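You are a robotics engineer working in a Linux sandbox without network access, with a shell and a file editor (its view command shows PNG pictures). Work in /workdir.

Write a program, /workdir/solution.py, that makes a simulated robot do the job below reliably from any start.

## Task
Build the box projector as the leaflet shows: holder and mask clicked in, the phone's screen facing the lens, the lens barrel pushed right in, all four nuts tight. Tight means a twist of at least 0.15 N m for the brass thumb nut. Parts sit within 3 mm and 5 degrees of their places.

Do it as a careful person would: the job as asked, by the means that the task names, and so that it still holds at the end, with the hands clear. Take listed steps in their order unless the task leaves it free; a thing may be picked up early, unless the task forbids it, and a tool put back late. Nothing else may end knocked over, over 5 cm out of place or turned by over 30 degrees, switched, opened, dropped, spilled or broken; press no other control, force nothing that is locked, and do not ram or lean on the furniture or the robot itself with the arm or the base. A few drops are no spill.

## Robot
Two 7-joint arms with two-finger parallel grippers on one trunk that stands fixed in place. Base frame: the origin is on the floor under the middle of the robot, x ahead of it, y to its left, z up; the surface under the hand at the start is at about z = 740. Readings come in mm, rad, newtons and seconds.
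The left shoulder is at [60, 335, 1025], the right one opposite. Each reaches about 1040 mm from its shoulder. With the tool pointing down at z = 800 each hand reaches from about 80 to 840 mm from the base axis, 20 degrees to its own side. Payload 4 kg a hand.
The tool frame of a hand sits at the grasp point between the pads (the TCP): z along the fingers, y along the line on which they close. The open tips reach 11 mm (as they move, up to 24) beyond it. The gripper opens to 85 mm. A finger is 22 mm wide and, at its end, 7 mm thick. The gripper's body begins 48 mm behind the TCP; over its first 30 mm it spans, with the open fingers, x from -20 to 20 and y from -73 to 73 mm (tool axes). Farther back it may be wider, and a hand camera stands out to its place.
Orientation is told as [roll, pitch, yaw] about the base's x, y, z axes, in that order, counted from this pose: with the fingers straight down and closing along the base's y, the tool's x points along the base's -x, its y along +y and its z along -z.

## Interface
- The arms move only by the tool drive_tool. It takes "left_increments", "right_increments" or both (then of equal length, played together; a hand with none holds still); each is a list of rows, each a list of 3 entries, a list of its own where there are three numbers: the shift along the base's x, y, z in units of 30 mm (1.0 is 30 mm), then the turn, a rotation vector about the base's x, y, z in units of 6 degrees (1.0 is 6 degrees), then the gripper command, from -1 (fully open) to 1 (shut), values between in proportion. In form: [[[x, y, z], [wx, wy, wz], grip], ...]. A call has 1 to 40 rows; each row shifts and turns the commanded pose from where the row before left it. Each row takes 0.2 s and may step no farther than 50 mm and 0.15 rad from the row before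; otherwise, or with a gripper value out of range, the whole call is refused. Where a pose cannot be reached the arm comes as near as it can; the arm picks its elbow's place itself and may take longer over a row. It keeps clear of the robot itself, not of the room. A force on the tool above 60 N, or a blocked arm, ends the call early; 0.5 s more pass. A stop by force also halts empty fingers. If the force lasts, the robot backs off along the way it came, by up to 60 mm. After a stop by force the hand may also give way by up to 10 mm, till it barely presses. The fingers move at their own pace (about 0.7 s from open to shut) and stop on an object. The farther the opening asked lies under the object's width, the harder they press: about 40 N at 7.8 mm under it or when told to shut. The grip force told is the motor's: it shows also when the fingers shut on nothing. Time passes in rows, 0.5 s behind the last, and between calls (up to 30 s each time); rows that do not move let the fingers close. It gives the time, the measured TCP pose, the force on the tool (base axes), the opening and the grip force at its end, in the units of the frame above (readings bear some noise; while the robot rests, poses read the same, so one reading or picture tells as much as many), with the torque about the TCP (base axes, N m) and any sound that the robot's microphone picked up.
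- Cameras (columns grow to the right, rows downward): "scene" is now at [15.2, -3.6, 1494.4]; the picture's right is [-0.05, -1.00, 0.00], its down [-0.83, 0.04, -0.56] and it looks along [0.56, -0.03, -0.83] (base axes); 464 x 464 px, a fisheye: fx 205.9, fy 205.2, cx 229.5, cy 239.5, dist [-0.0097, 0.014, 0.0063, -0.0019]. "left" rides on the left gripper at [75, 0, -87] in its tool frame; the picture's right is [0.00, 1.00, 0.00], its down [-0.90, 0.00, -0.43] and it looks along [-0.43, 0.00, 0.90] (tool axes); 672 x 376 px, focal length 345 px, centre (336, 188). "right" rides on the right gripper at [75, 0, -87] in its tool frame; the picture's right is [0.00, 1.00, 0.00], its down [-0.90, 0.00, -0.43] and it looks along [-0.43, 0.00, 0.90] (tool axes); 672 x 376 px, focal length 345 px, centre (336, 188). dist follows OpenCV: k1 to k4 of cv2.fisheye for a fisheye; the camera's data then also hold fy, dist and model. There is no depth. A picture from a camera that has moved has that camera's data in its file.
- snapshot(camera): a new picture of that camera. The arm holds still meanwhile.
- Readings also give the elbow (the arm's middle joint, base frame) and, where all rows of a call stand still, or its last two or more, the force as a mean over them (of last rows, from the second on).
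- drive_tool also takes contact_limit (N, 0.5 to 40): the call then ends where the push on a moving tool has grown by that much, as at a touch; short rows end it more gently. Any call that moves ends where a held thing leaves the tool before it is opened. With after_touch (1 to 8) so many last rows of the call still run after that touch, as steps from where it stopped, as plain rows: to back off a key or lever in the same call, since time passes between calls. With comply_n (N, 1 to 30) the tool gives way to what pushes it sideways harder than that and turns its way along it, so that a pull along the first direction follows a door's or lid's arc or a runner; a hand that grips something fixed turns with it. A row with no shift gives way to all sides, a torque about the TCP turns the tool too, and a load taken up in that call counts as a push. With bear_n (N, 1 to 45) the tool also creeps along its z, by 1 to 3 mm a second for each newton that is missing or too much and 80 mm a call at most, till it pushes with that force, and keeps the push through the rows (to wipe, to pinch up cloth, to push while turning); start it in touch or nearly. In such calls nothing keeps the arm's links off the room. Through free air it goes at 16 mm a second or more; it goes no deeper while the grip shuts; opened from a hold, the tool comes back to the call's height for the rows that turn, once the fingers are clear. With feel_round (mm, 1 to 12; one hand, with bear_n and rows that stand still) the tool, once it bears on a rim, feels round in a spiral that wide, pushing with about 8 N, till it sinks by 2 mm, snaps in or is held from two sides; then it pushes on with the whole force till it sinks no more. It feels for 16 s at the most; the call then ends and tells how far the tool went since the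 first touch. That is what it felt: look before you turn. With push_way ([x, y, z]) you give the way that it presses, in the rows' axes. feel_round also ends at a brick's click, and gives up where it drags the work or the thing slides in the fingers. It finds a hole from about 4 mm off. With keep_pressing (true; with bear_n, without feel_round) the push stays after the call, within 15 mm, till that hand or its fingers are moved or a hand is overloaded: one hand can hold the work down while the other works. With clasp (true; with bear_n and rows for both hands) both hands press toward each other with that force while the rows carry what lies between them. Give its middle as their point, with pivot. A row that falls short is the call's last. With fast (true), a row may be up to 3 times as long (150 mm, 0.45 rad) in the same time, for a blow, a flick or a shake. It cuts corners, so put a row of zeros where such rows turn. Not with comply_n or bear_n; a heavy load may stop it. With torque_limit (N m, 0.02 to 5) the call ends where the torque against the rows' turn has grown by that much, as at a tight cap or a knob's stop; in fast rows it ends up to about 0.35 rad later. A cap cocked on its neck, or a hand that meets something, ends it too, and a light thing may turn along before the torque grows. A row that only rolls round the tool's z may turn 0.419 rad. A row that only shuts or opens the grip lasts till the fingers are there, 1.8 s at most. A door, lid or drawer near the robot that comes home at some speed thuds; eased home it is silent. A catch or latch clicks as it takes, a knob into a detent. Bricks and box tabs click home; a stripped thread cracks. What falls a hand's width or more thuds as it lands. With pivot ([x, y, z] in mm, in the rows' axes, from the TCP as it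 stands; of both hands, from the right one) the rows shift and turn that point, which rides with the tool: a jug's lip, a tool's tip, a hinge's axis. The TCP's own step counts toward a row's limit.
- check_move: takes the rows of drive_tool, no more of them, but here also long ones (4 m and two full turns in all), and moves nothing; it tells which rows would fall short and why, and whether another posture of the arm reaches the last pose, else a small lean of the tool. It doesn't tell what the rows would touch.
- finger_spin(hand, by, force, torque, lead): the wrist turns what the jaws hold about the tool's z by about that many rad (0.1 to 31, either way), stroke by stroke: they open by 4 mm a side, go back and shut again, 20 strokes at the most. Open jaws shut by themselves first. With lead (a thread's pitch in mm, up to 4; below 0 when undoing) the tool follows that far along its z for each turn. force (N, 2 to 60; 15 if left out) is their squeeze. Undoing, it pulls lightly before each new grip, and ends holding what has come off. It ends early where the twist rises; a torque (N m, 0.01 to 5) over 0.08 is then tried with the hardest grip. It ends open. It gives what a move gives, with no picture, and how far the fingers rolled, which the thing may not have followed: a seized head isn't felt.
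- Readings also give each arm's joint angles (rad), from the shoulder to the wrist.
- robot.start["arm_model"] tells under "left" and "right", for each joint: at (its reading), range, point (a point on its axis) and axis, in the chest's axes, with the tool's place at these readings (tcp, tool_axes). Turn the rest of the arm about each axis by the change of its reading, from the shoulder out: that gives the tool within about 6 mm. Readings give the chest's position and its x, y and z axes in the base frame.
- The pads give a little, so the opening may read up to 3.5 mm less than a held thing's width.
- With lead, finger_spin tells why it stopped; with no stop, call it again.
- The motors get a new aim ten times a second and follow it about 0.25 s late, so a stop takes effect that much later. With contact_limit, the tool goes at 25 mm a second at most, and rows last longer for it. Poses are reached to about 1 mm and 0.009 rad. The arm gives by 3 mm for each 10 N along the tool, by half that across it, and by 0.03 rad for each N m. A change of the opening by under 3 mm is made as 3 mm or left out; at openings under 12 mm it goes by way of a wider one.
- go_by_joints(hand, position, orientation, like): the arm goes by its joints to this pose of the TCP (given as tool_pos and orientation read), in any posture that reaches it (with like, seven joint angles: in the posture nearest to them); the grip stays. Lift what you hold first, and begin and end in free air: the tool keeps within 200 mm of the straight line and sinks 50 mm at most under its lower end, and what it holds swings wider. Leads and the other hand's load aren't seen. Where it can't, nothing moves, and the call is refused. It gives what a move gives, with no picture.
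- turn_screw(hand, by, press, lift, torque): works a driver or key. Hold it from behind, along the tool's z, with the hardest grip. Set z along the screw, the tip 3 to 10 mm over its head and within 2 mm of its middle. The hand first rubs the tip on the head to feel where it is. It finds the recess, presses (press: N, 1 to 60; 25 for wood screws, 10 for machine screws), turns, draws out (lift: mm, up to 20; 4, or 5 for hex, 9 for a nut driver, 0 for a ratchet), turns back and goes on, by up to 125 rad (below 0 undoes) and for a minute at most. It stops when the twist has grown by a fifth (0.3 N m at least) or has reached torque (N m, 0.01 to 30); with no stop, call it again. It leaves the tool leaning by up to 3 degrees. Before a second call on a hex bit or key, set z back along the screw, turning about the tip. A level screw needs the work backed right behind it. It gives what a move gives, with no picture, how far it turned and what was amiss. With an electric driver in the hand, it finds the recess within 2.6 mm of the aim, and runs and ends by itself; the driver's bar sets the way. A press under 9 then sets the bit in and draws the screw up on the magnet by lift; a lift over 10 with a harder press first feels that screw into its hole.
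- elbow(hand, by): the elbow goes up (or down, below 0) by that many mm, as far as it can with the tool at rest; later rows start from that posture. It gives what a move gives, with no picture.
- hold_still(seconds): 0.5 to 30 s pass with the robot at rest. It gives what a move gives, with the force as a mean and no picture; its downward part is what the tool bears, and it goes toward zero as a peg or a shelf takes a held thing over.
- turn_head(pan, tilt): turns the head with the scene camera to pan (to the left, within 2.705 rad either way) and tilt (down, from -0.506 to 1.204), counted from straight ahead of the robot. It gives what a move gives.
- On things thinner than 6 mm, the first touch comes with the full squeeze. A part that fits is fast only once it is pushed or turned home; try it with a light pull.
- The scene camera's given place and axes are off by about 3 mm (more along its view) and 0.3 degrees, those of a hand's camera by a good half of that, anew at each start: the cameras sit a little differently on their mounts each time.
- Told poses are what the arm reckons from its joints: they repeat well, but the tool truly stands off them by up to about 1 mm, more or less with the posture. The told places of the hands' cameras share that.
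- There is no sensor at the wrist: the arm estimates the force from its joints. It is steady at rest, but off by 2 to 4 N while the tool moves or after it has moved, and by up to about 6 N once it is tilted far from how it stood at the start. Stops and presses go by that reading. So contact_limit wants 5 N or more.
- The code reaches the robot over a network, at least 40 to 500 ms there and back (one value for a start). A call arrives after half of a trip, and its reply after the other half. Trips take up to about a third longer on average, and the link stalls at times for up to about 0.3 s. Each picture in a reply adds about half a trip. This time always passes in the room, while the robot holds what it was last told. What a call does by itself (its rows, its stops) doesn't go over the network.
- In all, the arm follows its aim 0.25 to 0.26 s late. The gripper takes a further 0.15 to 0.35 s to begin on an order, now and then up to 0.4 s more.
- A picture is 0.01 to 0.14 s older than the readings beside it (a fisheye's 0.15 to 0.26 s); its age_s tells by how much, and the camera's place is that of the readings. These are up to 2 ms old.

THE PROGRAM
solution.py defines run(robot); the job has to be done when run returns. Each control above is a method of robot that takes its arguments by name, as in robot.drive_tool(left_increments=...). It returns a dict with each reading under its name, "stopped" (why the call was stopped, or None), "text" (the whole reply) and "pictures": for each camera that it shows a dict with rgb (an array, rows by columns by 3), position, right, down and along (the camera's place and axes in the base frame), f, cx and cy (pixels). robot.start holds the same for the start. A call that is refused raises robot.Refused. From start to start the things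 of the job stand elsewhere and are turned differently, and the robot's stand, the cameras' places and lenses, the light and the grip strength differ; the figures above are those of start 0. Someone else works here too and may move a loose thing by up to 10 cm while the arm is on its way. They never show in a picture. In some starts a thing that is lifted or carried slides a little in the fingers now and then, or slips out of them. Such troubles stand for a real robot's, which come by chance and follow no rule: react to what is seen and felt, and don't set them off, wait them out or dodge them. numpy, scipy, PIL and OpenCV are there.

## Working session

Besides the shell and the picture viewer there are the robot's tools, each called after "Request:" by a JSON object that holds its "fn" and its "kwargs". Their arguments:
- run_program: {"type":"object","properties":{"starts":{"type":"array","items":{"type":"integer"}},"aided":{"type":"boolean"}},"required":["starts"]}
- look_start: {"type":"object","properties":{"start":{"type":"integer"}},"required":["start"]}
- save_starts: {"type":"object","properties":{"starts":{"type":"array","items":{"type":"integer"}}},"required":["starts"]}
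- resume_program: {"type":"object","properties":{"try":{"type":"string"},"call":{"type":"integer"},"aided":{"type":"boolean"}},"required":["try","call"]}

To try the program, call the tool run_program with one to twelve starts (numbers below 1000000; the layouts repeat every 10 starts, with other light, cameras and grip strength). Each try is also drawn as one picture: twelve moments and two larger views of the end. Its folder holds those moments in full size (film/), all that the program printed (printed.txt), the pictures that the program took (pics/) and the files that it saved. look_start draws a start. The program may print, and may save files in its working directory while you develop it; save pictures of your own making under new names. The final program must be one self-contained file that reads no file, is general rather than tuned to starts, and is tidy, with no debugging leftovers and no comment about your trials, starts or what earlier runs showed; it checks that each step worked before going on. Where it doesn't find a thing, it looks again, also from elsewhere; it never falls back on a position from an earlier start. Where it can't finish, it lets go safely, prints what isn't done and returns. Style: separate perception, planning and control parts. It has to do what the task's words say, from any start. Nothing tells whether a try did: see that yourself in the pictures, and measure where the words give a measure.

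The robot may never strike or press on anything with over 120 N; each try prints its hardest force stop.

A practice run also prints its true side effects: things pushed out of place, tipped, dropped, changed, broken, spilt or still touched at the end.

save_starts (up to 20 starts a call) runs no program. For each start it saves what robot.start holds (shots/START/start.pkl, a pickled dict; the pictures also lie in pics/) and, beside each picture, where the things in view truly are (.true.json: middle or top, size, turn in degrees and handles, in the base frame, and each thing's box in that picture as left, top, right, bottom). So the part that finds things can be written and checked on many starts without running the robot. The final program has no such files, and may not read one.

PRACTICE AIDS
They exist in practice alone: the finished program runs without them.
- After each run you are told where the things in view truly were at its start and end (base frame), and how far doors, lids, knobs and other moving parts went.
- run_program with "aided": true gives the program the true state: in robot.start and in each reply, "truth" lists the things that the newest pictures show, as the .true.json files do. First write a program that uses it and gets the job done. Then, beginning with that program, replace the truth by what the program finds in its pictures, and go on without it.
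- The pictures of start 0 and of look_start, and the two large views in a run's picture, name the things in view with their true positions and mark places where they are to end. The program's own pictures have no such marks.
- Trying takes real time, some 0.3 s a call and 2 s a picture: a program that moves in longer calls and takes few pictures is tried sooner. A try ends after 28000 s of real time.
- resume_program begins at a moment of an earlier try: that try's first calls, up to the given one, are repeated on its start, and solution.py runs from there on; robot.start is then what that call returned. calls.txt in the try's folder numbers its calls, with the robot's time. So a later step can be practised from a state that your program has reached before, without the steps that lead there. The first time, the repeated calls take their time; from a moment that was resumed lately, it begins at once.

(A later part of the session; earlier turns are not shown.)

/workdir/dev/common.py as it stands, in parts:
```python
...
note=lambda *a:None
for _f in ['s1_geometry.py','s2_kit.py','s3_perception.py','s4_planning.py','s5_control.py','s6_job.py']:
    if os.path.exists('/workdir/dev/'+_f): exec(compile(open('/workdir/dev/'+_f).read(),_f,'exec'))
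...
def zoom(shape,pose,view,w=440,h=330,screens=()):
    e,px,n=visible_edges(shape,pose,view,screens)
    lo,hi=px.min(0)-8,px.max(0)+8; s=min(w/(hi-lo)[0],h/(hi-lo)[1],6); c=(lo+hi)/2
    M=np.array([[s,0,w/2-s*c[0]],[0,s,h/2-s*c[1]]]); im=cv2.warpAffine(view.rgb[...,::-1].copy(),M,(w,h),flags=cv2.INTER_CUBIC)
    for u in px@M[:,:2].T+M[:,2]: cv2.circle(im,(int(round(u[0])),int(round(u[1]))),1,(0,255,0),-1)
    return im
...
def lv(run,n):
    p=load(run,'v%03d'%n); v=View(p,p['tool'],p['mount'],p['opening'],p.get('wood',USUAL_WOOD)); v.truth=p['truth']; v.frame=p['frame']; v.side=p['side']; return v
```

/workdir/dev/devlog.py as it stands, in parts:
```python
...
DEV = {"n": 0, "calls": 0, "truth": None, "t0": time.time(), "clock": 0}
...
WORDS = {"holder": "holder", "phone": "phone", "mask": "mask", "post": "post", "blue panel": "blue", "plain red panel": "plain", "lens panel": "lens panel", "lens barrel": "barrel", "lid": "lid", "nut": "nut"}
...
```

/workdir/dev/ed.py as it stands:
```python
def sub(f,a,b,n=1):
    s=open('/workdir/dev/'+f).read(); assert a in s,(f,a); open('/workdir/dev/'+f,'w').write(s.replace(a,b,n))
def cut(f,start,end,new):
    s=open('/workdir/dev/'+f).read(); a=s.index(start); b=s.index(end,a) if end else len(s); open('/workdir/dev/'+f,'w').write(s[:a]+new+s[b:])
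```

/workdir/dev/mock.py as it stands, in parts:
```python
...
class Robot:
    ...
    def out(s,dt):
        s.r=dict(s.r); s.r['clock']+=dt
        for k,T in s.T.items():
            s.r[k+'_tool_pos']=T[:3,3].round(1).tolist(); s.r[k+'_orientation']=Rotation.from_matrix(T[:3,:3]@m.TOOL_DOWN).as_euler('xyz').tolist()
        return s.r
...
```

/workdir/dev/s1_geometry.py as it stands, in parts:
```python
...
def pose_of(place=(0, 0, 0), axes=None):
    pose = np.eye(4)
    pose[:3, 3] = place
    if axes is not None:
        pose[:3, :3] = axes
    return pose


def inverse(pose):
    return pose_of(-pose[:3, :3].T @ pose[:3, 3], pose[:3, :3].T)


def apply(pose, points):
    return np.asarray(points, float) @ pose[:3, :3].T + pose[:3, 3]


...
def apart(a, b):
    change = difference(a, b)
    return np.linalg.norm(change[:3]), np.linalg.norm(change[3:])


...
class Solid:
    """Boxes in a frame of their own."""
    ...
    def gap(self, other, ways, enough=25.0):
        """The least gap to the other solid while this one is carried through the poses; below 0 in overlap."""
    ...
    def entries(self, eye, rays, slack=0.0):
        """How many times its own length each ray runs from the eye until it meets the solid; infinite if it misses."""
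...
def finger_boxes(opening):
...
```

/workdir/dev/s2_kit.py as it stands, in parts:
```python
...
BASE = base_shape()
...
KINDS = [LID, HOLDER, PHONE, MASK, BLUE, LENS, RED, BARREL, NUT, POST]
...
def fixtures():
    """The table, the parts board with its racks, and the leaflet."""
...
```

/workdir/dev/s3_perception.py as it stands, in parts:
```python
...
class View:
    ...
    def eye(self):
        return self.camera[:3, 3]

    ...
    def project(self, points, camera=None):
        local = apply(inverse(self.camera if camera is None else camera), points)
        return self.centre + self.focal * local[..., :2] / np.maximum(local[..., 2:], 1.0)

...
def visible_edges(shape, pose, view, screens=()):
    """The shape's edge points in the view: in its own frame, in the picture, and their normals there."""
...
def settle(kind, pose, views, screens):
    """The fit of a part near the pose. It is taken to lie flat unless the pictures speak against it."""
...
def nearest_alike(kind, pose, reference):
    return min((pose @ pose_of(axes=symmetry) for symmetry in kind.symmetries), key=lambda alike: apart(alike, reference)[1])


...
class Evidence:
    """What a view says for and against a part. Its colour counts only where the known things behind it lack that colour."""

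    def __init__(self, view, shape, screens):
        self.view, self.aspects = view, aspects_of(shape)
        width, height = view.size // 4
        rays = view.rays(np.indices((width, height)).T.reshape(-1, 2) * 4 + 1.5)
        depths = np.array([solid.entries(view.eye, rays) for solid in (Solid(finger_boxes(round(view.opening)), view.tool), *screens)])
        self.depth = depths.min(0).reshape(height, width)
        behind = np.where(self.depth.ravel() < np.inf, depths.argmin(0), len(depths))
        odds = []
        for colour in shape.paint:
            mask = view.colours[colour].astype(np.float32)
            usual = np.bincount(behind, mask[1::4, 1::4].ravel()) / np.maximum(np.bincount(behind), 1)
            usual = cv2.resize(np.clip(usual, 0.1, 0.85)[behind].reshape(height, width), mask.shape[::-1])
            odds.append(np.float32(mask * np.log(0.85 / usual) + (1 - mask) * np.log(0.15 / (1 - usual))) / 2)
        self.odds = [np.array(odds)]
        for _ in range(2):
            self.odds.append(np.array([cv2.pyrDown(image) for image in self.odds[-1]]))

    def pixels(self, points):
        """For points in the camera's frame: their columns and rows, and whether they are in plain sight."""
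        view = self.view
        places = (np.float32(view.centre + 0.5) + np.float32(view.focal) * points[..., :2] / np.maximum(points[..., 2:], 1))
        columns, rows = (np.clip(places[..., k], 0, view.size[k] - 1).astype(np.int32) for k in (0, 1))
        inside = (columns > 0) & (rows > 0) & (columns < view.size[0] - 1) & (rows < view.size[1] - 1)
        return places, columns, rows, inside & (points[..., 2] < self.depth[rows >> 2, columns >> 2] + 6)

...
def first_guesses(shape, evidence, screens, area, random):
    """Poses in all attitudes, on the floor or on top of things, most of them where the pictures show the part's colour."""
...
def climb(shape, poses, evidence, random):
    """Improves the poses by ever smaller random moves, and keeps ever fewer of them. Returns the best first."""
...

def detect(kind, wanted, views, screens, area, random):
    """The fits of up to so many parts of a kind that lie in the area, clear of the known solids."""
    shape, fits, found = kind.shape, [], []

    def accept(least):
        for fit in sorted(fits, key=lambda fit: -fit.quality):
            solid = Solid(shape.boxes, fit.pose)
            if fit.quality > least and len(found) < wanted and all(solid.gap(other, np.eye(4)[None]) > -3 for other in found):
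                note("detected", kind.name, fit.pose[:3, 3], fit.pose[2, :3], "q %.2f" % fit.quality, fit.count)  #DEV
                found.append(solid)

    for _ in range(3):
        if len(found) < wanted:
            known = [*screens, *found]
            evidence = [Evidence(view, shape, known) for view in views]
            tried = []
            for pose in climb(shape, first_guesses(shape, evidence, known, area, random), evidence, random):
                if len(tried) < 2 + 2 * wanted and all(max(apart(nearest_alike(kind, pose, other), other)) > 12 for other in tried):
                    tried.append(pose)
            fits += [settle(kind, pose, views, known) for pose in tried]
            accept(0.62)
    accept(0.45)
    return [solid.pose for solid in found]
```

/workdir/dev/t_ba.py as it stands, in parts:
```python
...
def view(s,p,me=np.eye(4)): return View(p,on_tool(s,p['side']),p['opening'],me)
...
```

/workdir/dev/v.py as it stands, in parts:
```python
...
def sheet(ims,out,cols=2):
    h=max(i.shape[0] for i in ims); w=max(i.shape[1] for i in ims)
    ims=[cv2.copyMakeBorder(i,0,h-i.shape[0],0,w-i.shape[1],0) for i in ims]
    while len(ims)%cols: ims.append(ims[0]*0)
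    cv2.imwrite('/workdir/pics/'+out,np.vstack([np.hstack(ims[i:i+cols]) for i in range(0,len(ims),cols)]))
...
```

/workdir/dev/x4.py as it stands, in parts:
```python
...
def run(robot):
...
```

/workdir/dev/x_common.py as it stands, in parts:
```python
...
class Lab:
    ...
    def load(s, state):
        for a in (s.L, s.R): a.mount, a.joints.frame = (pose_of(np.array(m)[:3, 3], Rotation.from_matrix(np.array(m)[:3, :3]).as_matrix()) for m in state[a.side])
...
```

```bash
cd /workdir/dev; cat ed.py; cat v.py | head -40; cat t_s.py; ls ../runs | tail -25 | tr '\n' ' '; for i in 0 1 2 3 4 5 6 7 8 9; do grep -h "DROP\|TROUBLE" ../runs/017_start$i/log.txt | sed "s/^/$i /" | cut -c1-170; done
```

```text
def sub(f,a,b,n=1):
    s=open('/workdir/dev/'+f).read(); assert a in s,(f,a); open('/workdir/dev/'+f,'w').write(s.replace(a,b,n))
def cut(f,start,end,new):
    s=open('/workdir/dev/'+f).read(); a=s.index(start); b=s.index(end,a) if end else len(s); open('/workdir/dev/'+f,'w').write(s[:a]+new+s[b:])
import pickle,cv2,numpy as np,glob
def load(run,name): return pickle.load(open(glob.glob(f'/workdir/runs/{run}*/**/{name}.pkl',recursive=True)[0],'rb'))
def bgr(p): return np.ascontiguousarray(p['rgb'][...,::-1])
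def sheet(ims,out,cols=2):
    h=max(i.shape[0] for i in ims); w=max(i.shape[1] for i in ims)
    ims=[cv2.copyMakeBorder(i,0,h-i.shape[0],0,w-i.shape[1],0) for i in ims]
    while len(ims)%cols: ims.append(ims[0]*0)
    cv2.imwrite('/workdir/pics/'+out,np.vstack([np.hstack(ims[i:i+cols]) for i in range(0,len(ims),cols)]))
def proj(p,P):
    d=np.asarray(P,float)-np.array(p['position']); z=d@np.array(p['along'])
    return np.stack([p['cx']+p['f']*(d@np.array(p['right']))/z,p['cy']+p['f']*(d@np.array(p['down']))/z],-1)
def rect(p,o,u,v,w,h,s=5,grid=10):
    """plane view centred on o, u right, v up; w,h mm"""
    a=(np.arange(int(w*s))+.5)/s-w/2; b=h/2-(np.arange(int(h*s))+.5)/s
    P=np.array(o,float)+a[None,:,None]*np.array(u,float)+b[:,None,None]*np.array(v,float)
    uv=proj(p,P).astype(np.float32)-0.5
    im=cv2.remap(bgr(p),uv[...,0],uv[...,1],cv2.INTER_CUBIC)
    if grid:
        for k in range(-int(w/2/grid),int(w/2/grid)+1):
            for l in range(-int(h/2/grid),int(h/2/grid)+1):
                cv2.circle(im,(int((k*grid+w/2)*s),int((h/2-l*grid)*s)),2 if (k==0 and l==0) else 1,(0,255,0) if k*l else (0,0,255),-1)
    return im
from common import *
import glob,sys
ims=[]
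for f in sorted(glob.glob('/workdir/runs/017_start*/drop*.pkl')):
    d=pickle.load(open(f,'rb')); run=f.split('/')[-2]
    if d['kind'] not in sys.argv[1].split(','): continue
    v=lv(run,d['views'][0]); c=v.project(np.r_[d['near'][:2],0]); 
    vs=[lv(run,n) for n in d['views']]
    v=min(vs,key=lambda v:np.linalg.norm(v.project(np.r_[d['near'][:2],0])-(336,130)))
    c=np.clip(v.project(np.r_[d['near'][:2],0]),(165,120),(672-165,376-120)).astype(int)
    im=v.rgb[c[1]-120:c[1]+120,c[0]-165:c[0]+165,::-1].copy()
    cv2.putText(im,'%s %d %s'%(run[-1],d['views'][0],d['kind']),(3,14),0,.5,(0,255,0),1); ims.append(im)
sheet(ims,'v.png',5)
014_start104 014_start105 014_start108 015_start103 015_start104 016_start110 016_start111 016_start112 016_start113 016_start114 016_start115 016_start116 016_start117 016_start118 016_start119 017_start0 017_start1 017_start2 017_start3 017_start4 017_start5 017_start6 017_start7 017_start8 017_start9 0 [66 175 100 4] DROP lens panel hover [ 98.5    0.24 151.89] views 13 18 truth (array([98.3 , -2.03, 38.17]), 179.0, 0)
0 [99 257 148 6] DROP nut hover [ 97.9   70.23 121.16] views 20 25 truth (array([98.03, 70.2 , 92.68]), 121.0, 0)
0 [130 323 183 7] DROP blue panel transit [ 99.34 110.03 152.07] views 27 32 truth (array([ 92.13, 108.95,  26.11]), -90.0, 0)
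0 [161 390 217 8] DROP post transit [ 60.15  33.45 153.69] views 34 39 truth (array([70.22, 46.92, 40.15]), 11.0, 0)
0 [192 465 255 9] DROP lens barrel hover [143.36   0.07 141.42] views 41 46 truth (array([135.3 ,  -0.99,  18.17]), 2.0, 18)
0 [225 534 290 9] DROP lid lift [-320.67  100.22   92.78] views 48 53 truth (array([-321.01,  101.51,   -0.36]), -90.0, 0)
0 [257 606 327 10] DROP plain red panel lift [363.85  86.74 125.01] views 55 60 truth (array([365.16,  86.38,  26.1 ]), -90.0, 0)
1 [48 116 63 2] TROUBLE plain red panel Gone('the plain red panel is not in the fingers')
1 [85 186 109 6] DROP nut transit [-150.86   30.49  122.87] views 14 19 truth (array([-144.07,   39.95,   -4.43]), -93.0, 0)
1 [116 250 147 7] DROP phone hover [-61.63   0.32 143.61] views 21 26 truth (array([-75.17, -46.13,  29.56]), -22.0, 90)
1 [147 310 181 9] DROP post transit [-166.58   48.03  154.5 ] views 28 33 truth (array([-203.01,   87.03,   -1.41]), -61.0, 90)
1 [179 376 217 10] DROP blue panel lift [335.81 131.7  124.54] views 35 40 truth (array([335.48, 131.83,  26.1 ]), -90.0, 0)
1 [211 443 252 11] DROP holder transit [-64.26  77.18 131.94] views 42 47 truth (array([-67.04,  61.86,  15.55]), -47.0, 0)
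1 [243 508 285 12] DROP mask transit [255.11   1.39 156.09] views 49 54 truth (array([239.37,   3.91,  28.11]), -32.0, 0)
2 [66 154 85 4] DROP lens panel lift [364.52  16.08 129.74] views 13 18 truth (array([365.23,  48.69,  14.19]), -90.0, 74)
2 [98 222 129 6] DROP nut transit [-82.17  50.71 121.18] views 20 25 truth (array([-65.74,  39.07,   6.57]), -147.0, 0)
2 [130 282 163 7] DROP lens barrel lift [227.03 -47.39 127.79] views 27 32 truth (array([224.12, -78.19,  15.26]), -92.0, 89)
2 [162 344 196 8] DROP post transit [-67.58 -36.68 186.43] views 34 39 truth (array([ -7.75, -19.95,   9.55]), -1.0, 90)
2 [194 404 229 10] DROP blue panel lift [335.04 130.4  134.07] views 41 46 truth (array([335.33, 153.72,  32.16]), -90.0, 37)
2 [226 468 264 10] DROP lid transit [-166.93   77.19  126.67] views 48 53 truth (array([-164.73,   73.09,   58.58]), -89.0, 33)
2 [235 485 272 11] TROUBLE plain red panel Gone('the plain red panel is no longer in its place')
3 [64 147 84 4] DROP blue panel transit [262.42 133.91 153.23] views 12 17 truth (array([261.84, 132.13,  38.68]), -91.0, 9)
3 [96 210 128 7] DROP nut transit [-135.17  -41.6   120.99] views 19 24 truth (array([-134.11,  -41.57,  122.36]), -140.0, 0)
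3 [128 269 161 8] DROP lens barrel lift [225.59 -48.45 114.68] views 26 31 truth (array([220.59, -96.85,  11.9 ]), -88.0, 90)
3 [160 328 192 9] DROP post lift [ -63.63 -221.49  136.28] views 33 38 truth (array([ -64.41, -221.67,   18.34]), -169.0, 0)
3 [192 390 227 9] DROP plain red panel transit [155.73  91.05 168.05] views 40 45 truth (array([146.78,  77.24,  24.73]), -133.0, 0)
3 [224 452 263 11] DROP holder transit [-61.03  50.62 134.78] views 47 52 truth (array([-27.1 ,  -3.72,  12.32]), 116.0, 90)
3 [256 513 297 11] DROP mask hover [ 12.65  -1.07 153.54] views 54 59 truth (array([66.71, 10.31,  0.79]), -12.0, 90)
4 [63 160 87 3] DROP mask transit [229.6    2.89 160.98] views 12 17 truth (array([215.22,   3.36,  29.23]), -38.0, 5)
4 [96 237 134 6] DROP nut hover [ 98.35  70.23 122.41] views 19 24 truth (array([98.52, 69.72, 92.66]), -153.0, 0)
4 [127 300 169 7] DROP blue panel lift [334.87 132.43 122.19] views 26 31 truth (array([333.46, 133.14,  35.24]), -90.0, 6)
4 [167 386 214 8] DROP post transit [-19.14  93.93 168.02] views 34 39 truth (array([-9.43, 98.82, 27.63]), -5.0, 0)
4 [200 463 256 9] DROP phone transit [ 69.16  95.07 167.46] views 41 46 truth (array([-12.43,  99.83,   2.63]), -114.0, 3)
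4 [209 483 266 10] TROUBLE lid Gone('the lid is no longer in its place')
4 [247 566 309 11] DROP lens barrel transit [147.    -4.41 141.99] views 50 55 truth (array([130.23,   5.51,  20.23]), -9.0, 24)
5 [70 172 97 3] DROP mask lift [365.43 -68.73 138.52] views 12 17 truth (array([363.85, -67.45,  30.07]), 0.0, 0)
5 [111 260 150 8] DROP nut transit [-151.22   92.57  121.79] views 21 26 truth (array([-138.36,   89.94,   -3.6 ]), -77.0, 0)
5 [143 327 187 9] DROP plain red panel lift [364.3   86.27 115.93] views 28 33 truth (array([364.95,  86.71,  25.41]), -90.0, 0)
5 [175 391 223 12] DROP post transit [-340.25  -42.13  160.02] views 35 40 truth (array([-328.2 ,  -31.3 ,   29.47]), -178.0, 0)
5 [201 446 252 13] DROP blue panel transit [ 50.18  72.45 152.33] views 42 45 truth (array([-15.93,   9.11,   1.4 ]), -111.0, 90)
5 [233 516 289 16] DROP holder hover [-62.44   0.09 129.74] views 47 52 truth (array([-59.24,  -1.97,  18.33]), -103.0, 22)
5 [265 584 327 16] DROP lens panel hover [ 96.65  -0.68 152.31] views 54 59 truth (array([97.08,  0.3 , 37.41]), 180.0, 0)
6 [60 138 81 4] DROP blue panel transit [114.6  103.92 152.93] views 11 16 truth (array([107.86, 124.12,  14.73]), -90.0, 48)
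6 [93 209 126 7] DROP nut transit [  5.37 -35.6  124.89] views 18 23 truth (array([ 21.28, -35.83,   7.68]), -98.0, 0)
6 [124 263 158 7] DROP lens panel lift [364.72  14.96 146.33] views 25 30 truth (array([364.81,  15.01,  25.76]), -90.0, 0)
6 [137 288 172 8] TROUBLE post Gone('the post is not in the fingers')
6 [146 304 180 9] TROUBLE phone Gone('the phone is no longer in its place')
6 [183 371 216 10] DROP lid hover [  0.37  -0.34 127.31] views 35 40 truth (array([ 0.38,  1.22, 23.7 ]), -90.0, 7)
6 [215 432 248 10] DROP lens barrel lift [223.93 -47.78 106.9 ] views 42 47 truth (array([ 225.76, -102.93,   12.73]), -87.0, 107)
7 [62 166 89 4] DROP lens barrel lift [224.41 -46.85 127.01] views 12 17 truth (array([227.07, -87.2 ,  17.17]), -86.0, 90)
7 [94 241 135 6] DROP nut hover [-98.41 -71.29 120.77] views 19 24 truth (array([-198.95,  -38.24,   -4.48]), 131.0, 180)
7 [126 318 175 7] DROP blue panel lift [337.79 114.66 122.63] views 26 31 truth (array([338.99, 115.3 ,  27.1 ]), -90.0, 0)
7 [158 394 213 8] DROP post transit [-234.85  -73.85  156.77] views 33 38 truth (array([-245.95,  -39.29,    6.52]), -172.0, 96)
7 [189 466 252 9] DROP phone transit [-27.62  40.67 172.42] views 40 45 truth (array([-75.13, 149.88,   4.51]), 0.0, 0)
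7 [220 537 290 11] DROP holder transit [-40.03  84.56 147.03] views 47 52 truth (array([-42.06,  74.91,  11.51]), 44.0, 14)
7 [252 616 332 11] DROP plain red panel transit [106.49  78.05 162.03] views 54 59 truth (array([140.92, 102.19,   4.15]), -132.0, 88)
8 [67 152 89 5] DROP phone transit [-48.16  58.78 152.15] views 12 17 truth (array([-86.32,  32.09,   3.53]), -125.0, 0)
8 [98 210 129 7] DROP nut transit [-62.39  56.64 125.  ] views 19 24 truth (array([-26.34,  51.16,  10.5 ]), 63.0, 32)
8 [130 271 164 7] DROP lens panel transit [308.55  21.81 154.62] views 26 31 truth (array([247.08,  20.1 ,  -1.16]), -116.0, 93)
8 [162 331 197 8] DROP post transit [-223.86   55.14  154.62] views 33 38 truth (array([-212.33,   56.96,   31.59]), 34.0, 0)
8 [194 394 230 9] DROP lens barrel transit [186.45 -32.04 140.84] views 40 45 truth (array([160.07,  -8.9 ,  11.82]), -65.0, 0)
8 [227 454 264 9] DROP lid lift [-321.77  101.45   95.09] views 47 52 truth (array([-323.4 ,  102.83,   -0.36]), -91.0, 0)
8 [259 521 299 10] DROP mask transit [268.07  -3.35 156.5 ] views 54 59 truth (array([264.08,  44.1 ,   6.85]), -173.0, 103)
9 [66 168 99 4] DROP lens panel transit [184.07  16.65 153.06] views 13 18 truth (array([163.71,  17.22,  -3.2 ]), 167.0, 92)
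9 [104 259 150 7] DROP nut hover [-98.06  71.07 121.09] views 21 26 truth (array([-100.97,  106.14,   -0.7 ]), -127.0, 161)
9 [136 330 188 8] DROP lens barrel hover [142.65  -0.69 140.24] views 28 33 truth (array([116.72,   2.21,  26.8 ]), -2.0, 9)
9 [168 390 222 9] DROP post hover [-98.34  70.12 153.98] views 35 40 truth (array([-98.01,  70.14,  40.3 ]), -4.0, 1)
9 [200 453 256 10] DROP blue panel lift [335.47 131.39 134.01] views 42 47 truth (array([334.68, 154.26,  32.8 ]), -90.0, 37)
9 [232 519 290 10] DROP holder transit [-52.72 128.7  140.07] views 49 54 truth (array([-36.98,  99.11,   9.32]), 0.0, 71)
9 [264 582 323 11] DROP plain red panel lift [364.38  85.9  121.18] views 56 61 truth (array([364.71,  49.27,   5.79]), -90.0, 90)
```

```bash
cd /workdir/dev; mkdir -p old/c6; cp s?_*.py mock.py old/c6/; cat > e7.py <<'EOF'
from ed import *
f='s3_perception.py'
sub(f,'''    """What a view says for and against a part. Its colour counts only where the known things behind it lack that colour."""

    def __init__(self, view, shape, screens):''','''    """What a view says for and against a part. Its colour counts only where the known things behind it lack that colour."""

    def __init__(self, view, shape, ground, things):''')
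sub(f,'''        depths = np.array([solid.entries(view.eye, rays) for solid in (Solid(finger_boxes(round(view.opening)), view.tool), *screens)])
''','''        things = [Solid(finger_boxes(round(view.opening)), view.tool), *things]
        depths = np.array([solid.entries(view.eye, rays) + 6 for solid in ground] + [solid.entries(view.eye, rays, -2) for solid in things])
''')
sub(f,"points[..., 2] < self.depth[rows >> 2, columns >> 2] + 6)","points[..., 2] < self.depth[rows >> 2, columns >> 2])")
cut(f,"def detect(",None,'''def detect(kind, wanted, views, ground, things, area, random):
    """The poses of up to so many parts of a kind in the area, other than the things that are known."""
    shape, fits, found = kind.shape, [], []

    def accept(least):
        for fit in sorted(fits, key=lambda fit: -fit.quality):
            solid = Solid(shape.boxes, fit.pose)
            if fit.quality > least and len(found) < wanted and all(solid.gap(other, np.eye(4)[None]) > -3 for other in found):
                note("detected", kind.name, fit.pose[:3, 3], fit.pose[2, :3], "q %.2f" % fit.quality, fit.count)  #DEV
                found.append(solid)

    for least in (0.6, 0.55, 0.45):
        if len(found) < wanted:
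            screens = [*ground, *things, *found]
            evidence = [Evidence(view, shape, ground, [*things, *found]) for view in views]
            tried = []
            for pose in climb(shape, first_guesses(shape, evidence, screens, area, random), evidence, random):
                if len(tried) < 2 + 2 * wanted and all(max(apart(nearest_alike(kind, pose, other), other)) > 12 for other in tried):
                    tried.append(pose)
            fits += [settle(kind, pose, views, screens) for pose in tried]
            note("  fits", [(f.pose[:3, 3].round().tolist(), round(f.quality, 2)) for f in fits[-len(tried):]])  #DEV
            accept(least)
    return [solid.pose for solid in found]
''')
EOF
python e7.py
cat > t_e.py <<'EOF'
from common import *
import common,glob,sys,time
from devwords import WORDS
common.note=lambda *a:print(*a) if os.environ.get('V') else None
rng=np.random.default_rng(0)
K={k.name:k for k in KINDS}
ims=[]
for f in sorted(glob.glob('/workdir/runs/017_start*/drop*.pkl')):
    d=pickle.load(open(f,'rb')); run=f.split('/')[-2]; tag='%s:%d'%(run[-1],d['views'][0])
    if d['kind'] not in sys.argv[1].split(',') and tag not in sys.argv[1].split(','): continue
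    kind=K[d['kind']]; vs=[lv(run,n) for n in d['views']]
    ground=[Solid(BASE.boxes,np.eye(4)),*fixtures()]
    things=[Solid(K[k].shape.boxes,p) for k,p in d['parts']]
    t0=time.time(); out=detect(kind,1,vs,ground,things,d['area'],rng); dt=time.time()-t0
    ts=[(apply(inverse(v.frame),t['centre']),t['tilt']) for v in vs for t in (v.truth or []) if WORDS[kind.name] in t['name'] and (kind.name!='phone' or 'holder' not in t['name'])]
    if out:
        p=out[0]; q=settle(kind,p,vs,ground+things)
        t=min(ts,key=lambda t:np.linalg.norm(t[0]-p[:3,3])) if ts else (np.zeros(3),0)
        print(tag,kind.name,p[:3,3].round(),'err',(p[:3,3]-t[0]).round(1),'tilt',round(np.degrees(np.arccos(np.clip(p[2,2],-1,1)))),t[1],'q %.2f'%q.quality,q.count,'%.1fs'%dt,flush=True)
    else:
        p=pose_of(d['near']*(1,1,0)); print(tag,kind.name,'NONE','%.1fs'%dt,flush=True)
    v=max(vs,key=lambda v:len(visible_edges(kind.shape,p,v,ground+things)[0])-np.linalg.norm(v.project(p[:3,3])-(336,150))/10)
    try: im=zoom(kind.shape,p,v,300,220)
    except Exception: im=np.zeros((220,300,3),np.uint8)
    cv2.putText(im,tag+('' if out else ' NONE'),(3,14),0,.5,(0,255,255),1); ims.append(im)
sheet(ims,sys.argv[2] if len(sys.argv)>2 else 'v.png',5)
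EOF
echo 'WORDS = {"holder": "holder", "phone": "phone", "mask": "mask", "post": "post", "blue panel": "blue", "plain red panel": "plain", "lens panel": "lens panel", "lens barrel": "barrel", "lid": "lid", "nut": "nut"}' > devwords.py
export OMP_NUM_THREADS=1 OPENBLAS_NUM_THREADS=1
(python t_e.py "nut,post,holder,lid" v1.png > /tmp/a.txt 2>&1 &) ; python t_e.py "phone,mask,blue panel,plain red panel,lens panel,lens barrel" v2.png > /tmp/b.txt 2>&1; sleep 5; cat /tmp/a.txt /tmp/b.txt
```

```text
0:20 nut [98. 71. 93.] err [ 0.   0.5 -0.1] tilt 2 0 q 0.80 401 2.6s
0:34 post [70. 47. 40.] err [-0.3  0.4 -0.6] tilt 0 0 q 0.78 906 2.3s
0:48 lid [-321.  102.    0.] err [-0.3  0.2  0.5] tilt 0 0 q 0.87 1577 2.2s
1:14 nut [-168.   98.   -5.] err [ 0.3  0.1 -0.6] tilt 0 0 q 0.88 123 2.4s
1:28 post [-203.   87.   -3.] err [ 0.2  0.3 -1.8] tilt 90 90 q 0.63 762 2.3s
1:42 holder [-67.  63.  15.] err [ 0.1  0.7 -0.8] tilt 0 0 q 0.85 1229 2.3s
2:20 nut [-66.  39.   6.] err [-0.1  0.2 -0.3] tilt 0 0 q 0.90 409 2.4s
2:34 post [-181. -154.  -10.] err [0.5 0.1 1.7] tilt 91 90 q 0.89 359 2.2s
2:48 lid [-165.   73.   59.] err [ 0.1 -0.5  0.7] tilt 33 33 q 0.81 1532 2.2s
3:19 nut [-156.  -54.  -10.] err [ 12.3 -96.   -4.2] tilt 1 0 q 0.83 300 2.4s
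3:33 post [-317. -128.   20.] err [ 1.  -0.1  1.2] tilt 1 0 q 0.86 113 2.0s
3:47 holder [-27.  -4.  12.] err [-0.1  0.1 -0. ] tilt 90 90 q 0.84 1019 2.2s
4:19 nut [98. 70. 94.] err [-1.4  0.5 -0.5] tilt 1 0 q 0.90 399 2.3s
4:34 post [-10.  99.  28.] err [-1.3  0.  -1.2] tilt 0 0 q 0.76 937 2.2s
5:21 nut [-137.   91.   -5.] err [ 1.7  0.9 -1.6] tilt 0 0 q 0.91 405 2.4s
5:35 post [-322. -147.   19.] err [ 1.   0.7 -1.5] tilt 0 0 q 0.91 485 2.4s
5:47 holder [-58.  -2.  16.] err [ 1.3  0.3 -1.9] tilt 22 22 q 0.90 1299 2.1s
6:18 nut [-168.   42.   -5.] err [-0.2 -0.1  0.3] tilt 0 0 q 0.93 141 2.2s
6:35 lid [-0.  1. 23.] err [-0.2 -0.2  0.6] tilt 7 7 q 0.75 1329 2.1s
7:19 nut [-210. -160.  -13.] err [-0.1  0.4  0.3] tilt 5 0 q 0.89 134 2.3s
7:33 post [-245.  -39.    6.] err [ 0.5  0.7 -1. ] tilt 96 96 q 0.77 929 1.9s
7:47 holder [-41.  75.  11.] err [ 0.6  0.4 -0.6] tilt 13 14 q 0.86 1286 2.0s
8:19 nut [-155.   37.   -6.] err [ 0.3  0.2 -0.2] tilt 0 0 q 0.91 116 2.3s
8:33 post [-212.   57.   30.] err [ 0.5  0.5 -1.7] tilt 0 0 q 0.82 942 1.9s
8:47 lid [-323.  102.    0.] err [ 0.5 -0.3  0.4] tilt 0 0 q 0.79 1564 2.1s
9:21 nut [-213.  111.   -6.] err [-0.3  0.2 -0.8] tilt 0 0 q 0.93 70 2.3s
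9:35 post [-98.  70.  40.] err [-0.1  0.2 -0.6] tilt 179 1 q 0.82 882 2.3s
9:49 holder [-36.  98.  10.] err [ 0.6 -0.7  0.5] tilt 71 71 q 0.87 1317 2.1s
0:13 lens panel [98. -1. 37.] err [-0.1  1.  -0.8] tilt 0 0 q 0.79 1153 3.4s
0:27 blue panel [ 93. 110.  25.] err [ 0.6  0.8 -0.8] tilt 0 0 q 0.84 949 3.0s
0:41 lens barrel NONE 6.3s
0:55 plain red panel [366.  87.  26.] err [ 0.4  0.9 -0.3] tilt 1 0 q 0.64 756 2.8s
1:21 phone [-75. 189.  24.] err [  0.3 235.4  -5.6] tilt 26 90 q 0.53 786 8.2s
1:35 blue panel [335. 132.  26.] err [-0.4  0.4 -0.1] tilt 0 0 q 0.93 931 2.7s
1:49 mask [240.   4.  28.] err [0.4 0.3 0.2] tilt 0 0 q 0.86 1611 2.7s
2:13 lens panel [365.  48.  15.] err [-0.3 -0.3  0.6] tilt 106 74 q 0.95 924 2.6s
2:27 lens barrel NONE 6.0s
2:41 blue panel [335. 153.  33.] err [-0.2 -0.4  0.4] tilt 37 37 q 0.99 473 2.7s
3:12 blue panel [261. 132.  40.] err [-0.9 -0.1  0.9] tilt 171 9 q 0.92 1068 2.6s
3:26 lens barrel [145. 138.  59.] err [-75.6 234.5  46.9] tilt 135 90 q 0.67 238 6.1s
3:40 plain red panel [146.  77.  26.] err [-0.8 -0.1  1. ] tilt 180 0 q 0.91 817 2.6s
3:54 mask [-79. 201.  22.] err [-145.7  190.9   21. ] tilt 28 90 q 0.73 657 2.5s
4:12 mask [214.   4.  27.] err [-1.2  0.6 -1.8] tilt 5 5 q 0.88 1519 2.6s
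4:26 blue panel [332. 134.  34.] err [-1.1  1.  -1.6] tilt 174 6 q 0.91 1050 2.7s
4:41 phone [-15. 102.  -6.] err [ -3.4   2.5 -10.4] tilt 91 3 q 0.65 472 3.3s
4:50 lens barrel NONE 7.1s
5:12 mask [365. -67.  28.] err [-0.3  0.2 -0.3] tilt 0 0 q 0.72 1599 2.6s
5:28 plain red panel [365.  87.  26.] err [-0.4  0.1  0.6] tilt 0 0 q 0.74 756 2.5s
5:42 blue panel [-16.   9.   1.] err [ 0.2 -0.  -0.5] tilt 90 90 q 0.93 506 1.6s
5:54 lens panel [97. -0. 38.] err [-0.3 -0.4  0.1] tilt 180 0 q 0.82 1153 2.4s
6:11 blue panel [108. 124.  15.] err [ 0.5 -0.3  0.4] tilt 132 48 q 0.98 791 2.8s
6:25 lens panel [365.  15.  26.] err [ 0.4 -0.3  0.3] tilt 180 0 q 0.84 1171 2.7s
6:42 lens barrel NONE 6.3s
7:12 lens barrel [148. 157.  15.] err [-79.  243.9  -2. ] tilt 133 90 q 0.53 199 4.1s
7:26 blue panel [338. 115.  26.] err [-1.1  0.2 -1.6] tilt 0 0 q 0.80 1003 2.6s
7:40 phone [  19. -143.   -7.] err [ 0.7  1.1 -1.5] tilt 87 10 q 0.78 476 2.6s
7:54 plain red panel [140. 102.   3.] err [-0.8  0.1 -0.7] tilt 88 88 q 0.87 945 2.7s
8:12 phone [-86.  32.   4.] err [ 0.6 -0.3  0.8] tilt 90 0 q 0.80 668 3.2s
8:26 lens panel [247.  20.   0.] err [-0.3  0.1  1.2] tilt 87 93 q 0.93 1233 2.8s
8:40 lens barrel NONE 5.9s
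8:54 mask [264.  44.   7.] err [0.2 0.4 0.2] tilt 103 103 q 0.82 1972 2.7s
9:13 lens panel [164.  17.  -2.] err [0.1 0.  0.7] tilt 92 92 q 0.93 1265 2.9s
9:28 lens barrel NONE 5.9s
9:42 blue panel [335. 154.  33.] err [-0.1 -0.5  0.1] tilt 37 37 q 1.00 484 2.5s
9:56 plain red panel [365.  49.   6.] err [ 0.5 -0.4  0.2] tilt 90 90 q 0.97 906 2.5s
```

View /workdir/pics/v2.png

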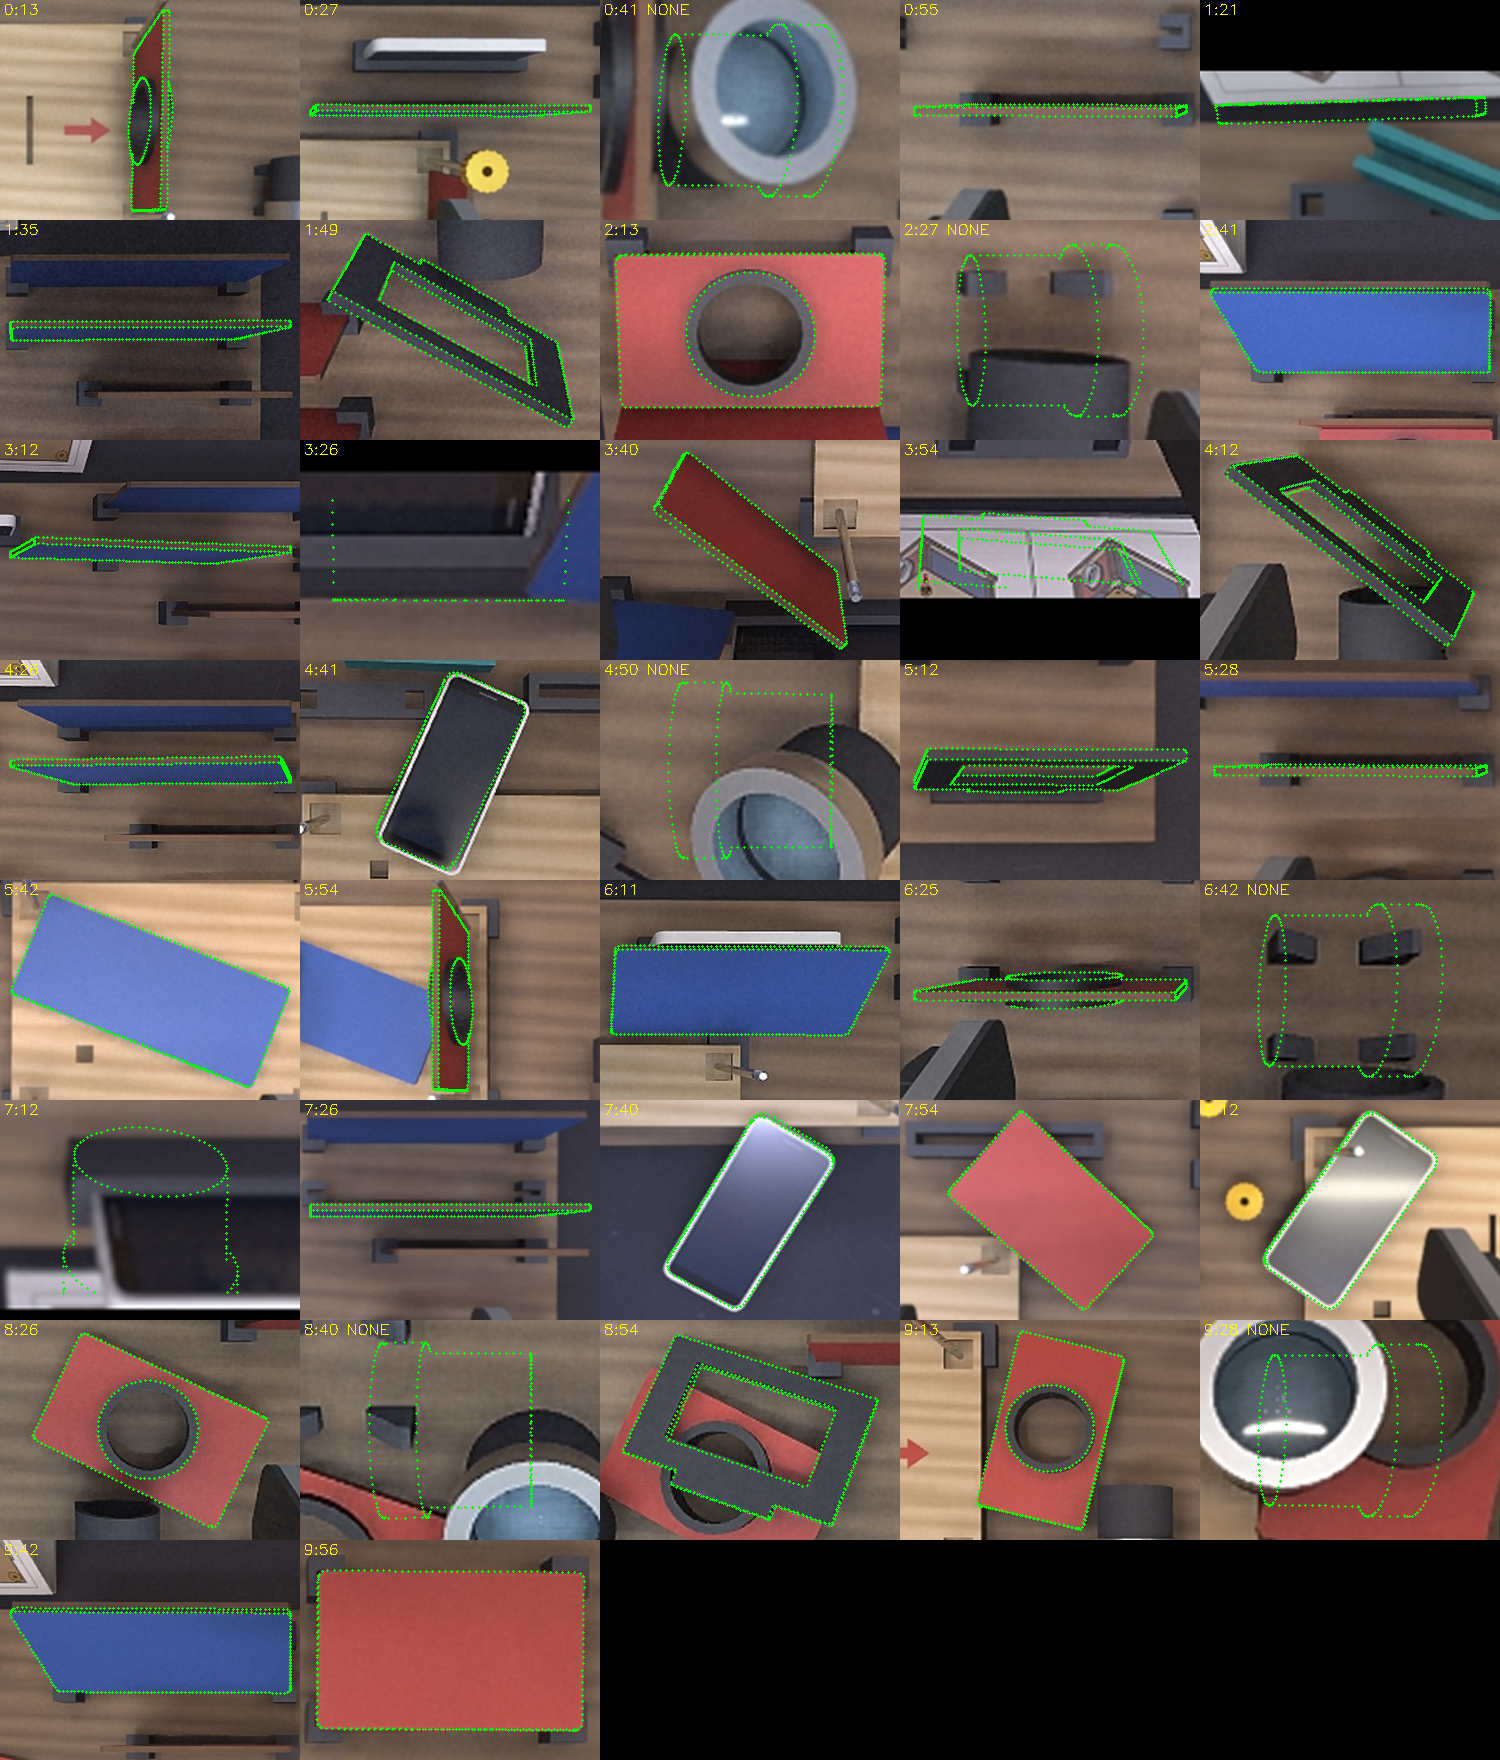

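```bash
cd /workdir/dev; export OMP_NUM_THREADS=1 OPENBLAS_NUM_THREADS=1; V=1 python t_e.py "0:41,2:27,8:40,6:42,3:54,1:21" v2.png 2>&1 | cut -c1-220; cat > t_f.py <<'EOF'
from common import *
ims=[]
for run,n,c in (('0',41,(135,-1,18)),('2',27,(224,-78,15)),('8',40,(160,-9,12)),('6',42,(225,-103,12)),('3',54,(66,10,1)),('1',21,(-75,-46,29))):
    for k in range(5):
        v=lv('017_start'+run,n+k); p=v.project(np.array(c,float)); 
        M=np.array([[1.6,0,140-1.6*p[0]],[0,1.6,110-1.6*p[1]]]); ims.append(cv2.warpAffine(v.rgb[...,::-1].copy(),M,(280,220),flags=cv2.INTER_CUBIC))
sheet(ims,'v.png',5)
EOF
python t_f.py
```

```text
  climbed [([139.0, -3.0, 36.0], np.float64(3.34)), ([134.0, 2.0, 30.0], np.float64(3.24)), ([106.0, 1.0, 31.0], np.float64(2.05)), ([114.0, -8.0, 25.0], np.float64(1.99)), ([172.0, 210.0, 23.0], np.float64(0.76))]
  fits [([140.0, -1.0, 33.0], np.float64(0.23)), ([140.0, -1.0, 36.0], np.float64(0.23)), ([133.0, 2.0, 32.0], np.float64(0.22)), ([136.0, -1.0, 49.0], np.float64(0.26))]
  climbed [([142.0, 4.0, 23.0], np.float64(3.22)), ([143.0, -0.0, 34.0], np.float64(3.19)), ([113.0, -7.0, 22.0], np.float64(2.11)), ([69.0, 175.0, 19.0], np.float64(0.67)), ([168.0, 213.0, 19.0], np.float64(0.66))]
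  fits [([143.0, 4.0, 19.0], np.float64(0.18)), ([143.0, 0.0, 29.0], np.float64(0.17)), ([128.0, -4.0, 30.0], np.float64(0.23)), ([132.0, 0.0, 12.0], np.float64(0.17))]
  climbed [([133.0, -1.0, 37.0], np.float64(3.52)), ([129.0, 1.0, 29.0], np.float64(3.21)), ([118.0, -4.0, 35.0], np.float64(2.23)), ([24.0, 213.0, 20.0], np.float64(0.8)), ([93.0, 173.0, 22.0], np.float64(0.72))]
  fits [([133.0, -1.0, 40.0], np.float64(0.22)), ([136.0, -3.0, 49.0], np.float64(0.27)), ([129.0, 2.0, 12.0], np.float64(0.2)), ([142.0, 2.0, 28.0], np.float64(0.18))]
0:41 lens barrel NONE 6.6s
  climbed [([-75.0, -47.0, 28.0], np.float64(3.17)), ([-79.0, -24.0, 30.0], np.float64(1.62)), ([-70.0, 184.0, 33.0], np.float64(1.51)), ([-230.0, 209.0, 15.0], np.float64(1.48)), ([-226.0, 212.0, 26.0], np.float64(1.45)
  fits [([-75.0, -47.0, 28.0], np.float64(0.52)), ([-78.0, -29.0, 28.0], np.float64(0.27)), ([-68.0, 187.0, 28.0], 0.5), ([-231.0, 206.0, 8.0], 0.19)]
  climbed [([-75.0, -47.0, 27.0], np.float64(3.17)), ([-80.0, -22.0, 31.0], np.float64(1.59)), ([-73.0, 183.0, 35.0], np.float64(1.56)), ([-37.0, 186.0, 33.0], np.float64(1.53)), ([87.0, 137.0, 26.0], np.float64(1.53))]
  fits [([-75.0, -47.0, 28.0], np.float64(0.52)), ([-75.0, -46.0, 28.0], np.float64(0.52)), ([-79.0, -24.0, 28.0], np.float64(0.22)), ([-71.0, 185.0, 33.0], 0.53)]
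  climbed [([-75.0, -45.0, 26.0], np.float64(3.17)), ([92.0, 139.0, 20.0], np.float64(1.64)), ([-79.0, -21.0, 30.0], np.float64(1.51)), ([4.0, -93.0, 20.0], np.float64(1.49)), ([-68.0, -80.0, 31.0], np.float64(1.48))]
  fits [([-75.0, -47.0, 28.0], np.float64(0.52)), ([-75.0, -47.0, 28.0], np.float64(0.52)), ([92.0, 140.0, 20.0], np.float64(0.29)), ([-80.0, -23.0, 28.0], np.float64(0.22))]
detected phone [-70.87 185.04  32.78] [0.45 0.14 0.88] q 0.53 742
1:21 phone [-71. 185.  33.] err [  4.3 231.2   3.2] tilt 28 90 q 0.53 741 8.2s
  climbed [([224.0, -77.0, 11.0], np.float64(4.02)), ([222.0, -102.0, 12.0], np.float64(2.22)), ([362.0, 44.0, 26.0], np.float64(1.4)), ([145.0, 153.0, 24.0], np.float64(0.72)), ([150.0, 160.0, 17.0], np.float64(0.64))]
  fits [([222.0, -76.0, 12.0], 0.25), ([225.0, -76.0, 11.0], 0.27), ([228.0, -77.0, 12.0], 0.23), ([222.0, -105.0, 8.0], 0.19)]
  climbed [([227.0, -79.0, 11.0], np.float64(3.98)), ([225.0, -98.0, 10.0], np.float64(2.6)), ([363.0, 51.0, 23.0], np.float64(1.45)), ([143.0, 154.0, 53.0], np.float64(0.67)), ([151.0, 155.0, 19.0], np.float64(0.56))]
  fits [([228.0, -78.0, 12.0], 0.24), ([227.0, -76.0, 12.0], 0.23), ([225.0, -100.0, 8.0], 0.18), ([227.0, -100.0, 14.0], 0.19)]
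  climbed [([223.0, -78.0, 17.0], np.float64(4.48)), ([221.0, -101.0, 9.0], np.float64(2.45)), ([365.0, 50.0, 24.0], np.float64(0.91)), ([105.0, 151.0, 27.0], np.float64(0.67)), ([93.0, 148.0, 37.0], np.float64(0.63))]
  fits [([224.0, -79.0, 16.0], 0.81), ([226.0, -78.0, 12.0], 0.25), ([220.0, -105.0, 13.0], 0.18), ([228.0, -99.0, 9.0], 0.18)]
detected lens barrel [224.44 -78.58  15.66] [0. 1. 0.] q 0.81 744
2:27 lens barrel [224. -79.  16.] err [ 0.3 -0.4  0.4] tilt 90 89 q 0.81 744 6.1s
  climbed [([66.0, 10.0, 3.0], np.float64(7.28)), ([49.0, -3.0, 41.0], np.float64(1.57)), ([51.0, 5.0, 36.0], np.float64(1.52)), ([100.0, 134.0, 32.0], np.float64(1.19)), ([86.0, -8.0, 40.0], np.float64(1.07))]
  fits [([66.0, 10.0, 2.0], 0.69), ([74.0, 12.0, 2.0], 0.55), ([49.0, -3.0, 41.0], np.float64(0.16)), ([51.0, 5.0, 34.0], np.float64(0.2))]
detected mask [66.24 10.2   1.58] [-1.    0.01 -0.01] q 0.69 1265
3:54 mask [66. 10.  2.] err [-0.5 -0.1  0.8] tilt 90 90 q 0.69 1265 2.7s
  climbed [([228.0, -96.0, 12.0], np.float64(3.78)), ([226.0, -90.0, 14.0], np.float64(3.25)), ([101.0, -112.0, 19.0], np.float64(0.41)), ([224.0, 194.0, 21.0], np.float64(0.35)), ([232.0, -142.0, 7.0], np.float64(0.31))
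  fits [([227.0, -95.0, 11.0], 0.29), ([223.0, -95.0, 12.0], 0.26), ([227.0, -93.0, 12.0], 0.29), ([226.0, -88.0, 19.0], 0.25)]
  climbed [([225.0, -95.0, 12.0], np.float64(3.72)), ([245.0, 183.0, 16.0], np.float64(0.26)), ([223.0, 208.0, 15.0], np.float64(0.25)), ([215.0, 212.0, 21.0], np.float64(0.22)), ([237.0, 172.0, 35.0], np.float64(0.22))]
  fits [([223.0, -95.0, 11.0], 0.27), ([226.0, -97.0, 12.0], 0.28), ([243.0, 182.0, 12.0], np.float64(0.14)), ([222.0, 205.0, 15.0], 0.52)]
  climbed [([226.0, -96.0, 13.0], np.float64(3.72)), ([216.0, 180.0, 46.0], np.float64(0.33)), ([245.0, 183.0, 16.0], np.float64(0.3)), ([405.0, 178.0, 35.0], np.float64(0.24)), ([418.0, 101.0, 15.0], np.float64(0.2))]
  fits [([226.0, -95.0, 11.0], 0.32), ([226.0, -96.0, 12.0], 0.28), ([220.0, 180.0, 47.0], 0.29), ([248.0, 179.0, 23.0], np.float64(0.13))]
detected lens barrel [222.18 205.4   14.77] [-0.6   0.38 -0.7 ] q 0.52 42
6:42 lens barrel [222. 205.  15.] err [ -3.6 308.3   2. ] tilt 134 107 q 0.56 43 5.9s
  climbed [([158.0, -10.0, 26.0], np.float64(3.45)), ([-60.0, 47.0, 34.0], np.float64(2.2)), ([-83.0, 4.0, 35.0], np.float64(2.19)), ([-59.0, 50.0, 32.0], np.float64(2.13)), ([-91.0, 3.0, 32.0], np.float64(2.12))]
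  fits [([158.0, -13.0, 12.0], np.float64(0.16)), ([156.0, -11.0, 12.0], np.float64(0.18)), ([156.0, -11.0, 23.0], np.float64(0.21)), ([-62.0, 48.0, 31.0], 0.3)]
  climbed [([158.0, -14.0, 18.0], np.float64(3.71)), ([-57.0, 49.0, 32.0], np.float64(2.2)), ([-82.0, 7.0, 36.0], np.float64(2.17)), ([-60.0, 47.0, 34.0], np.float64(2.13)), ([-90.0, 3.0, 32.0], np.float64(2.01))]
  fits [([158.0, -14.0, 19.0], np.float64(0.23)), ([162.0, -14.0, 12.0], np.float64(0.17)), ([159.0, -9.0, 32.0], np.float64(0.25)), ([-62.0, 52.0, 24.0], 0.36)]
  climbed [([163.0, -17.0, 19.0], np.float64(3.45)), ([-57.0, 50.0, 34.0], np.float64(2.19)), ([-85.0, 1.0, 33.0], np.float64(2.13)), ([-61.0, 43.0, 34.0], np.float64(2.11)), ([-61.0, 60.0, 28.0], np.float64(1.83))]
  fits [([164.0, -17.0, 19.0], np.float64(0.2)), ([163.0, -10.0, 28.0], np.float64(0.2)), ([161.0, -13.0, 22.0], np.float64(0.19)), ([-61.0, 51.0, 30.0], 0.31)]
8:40 lens barrel NONE 5.9s
```

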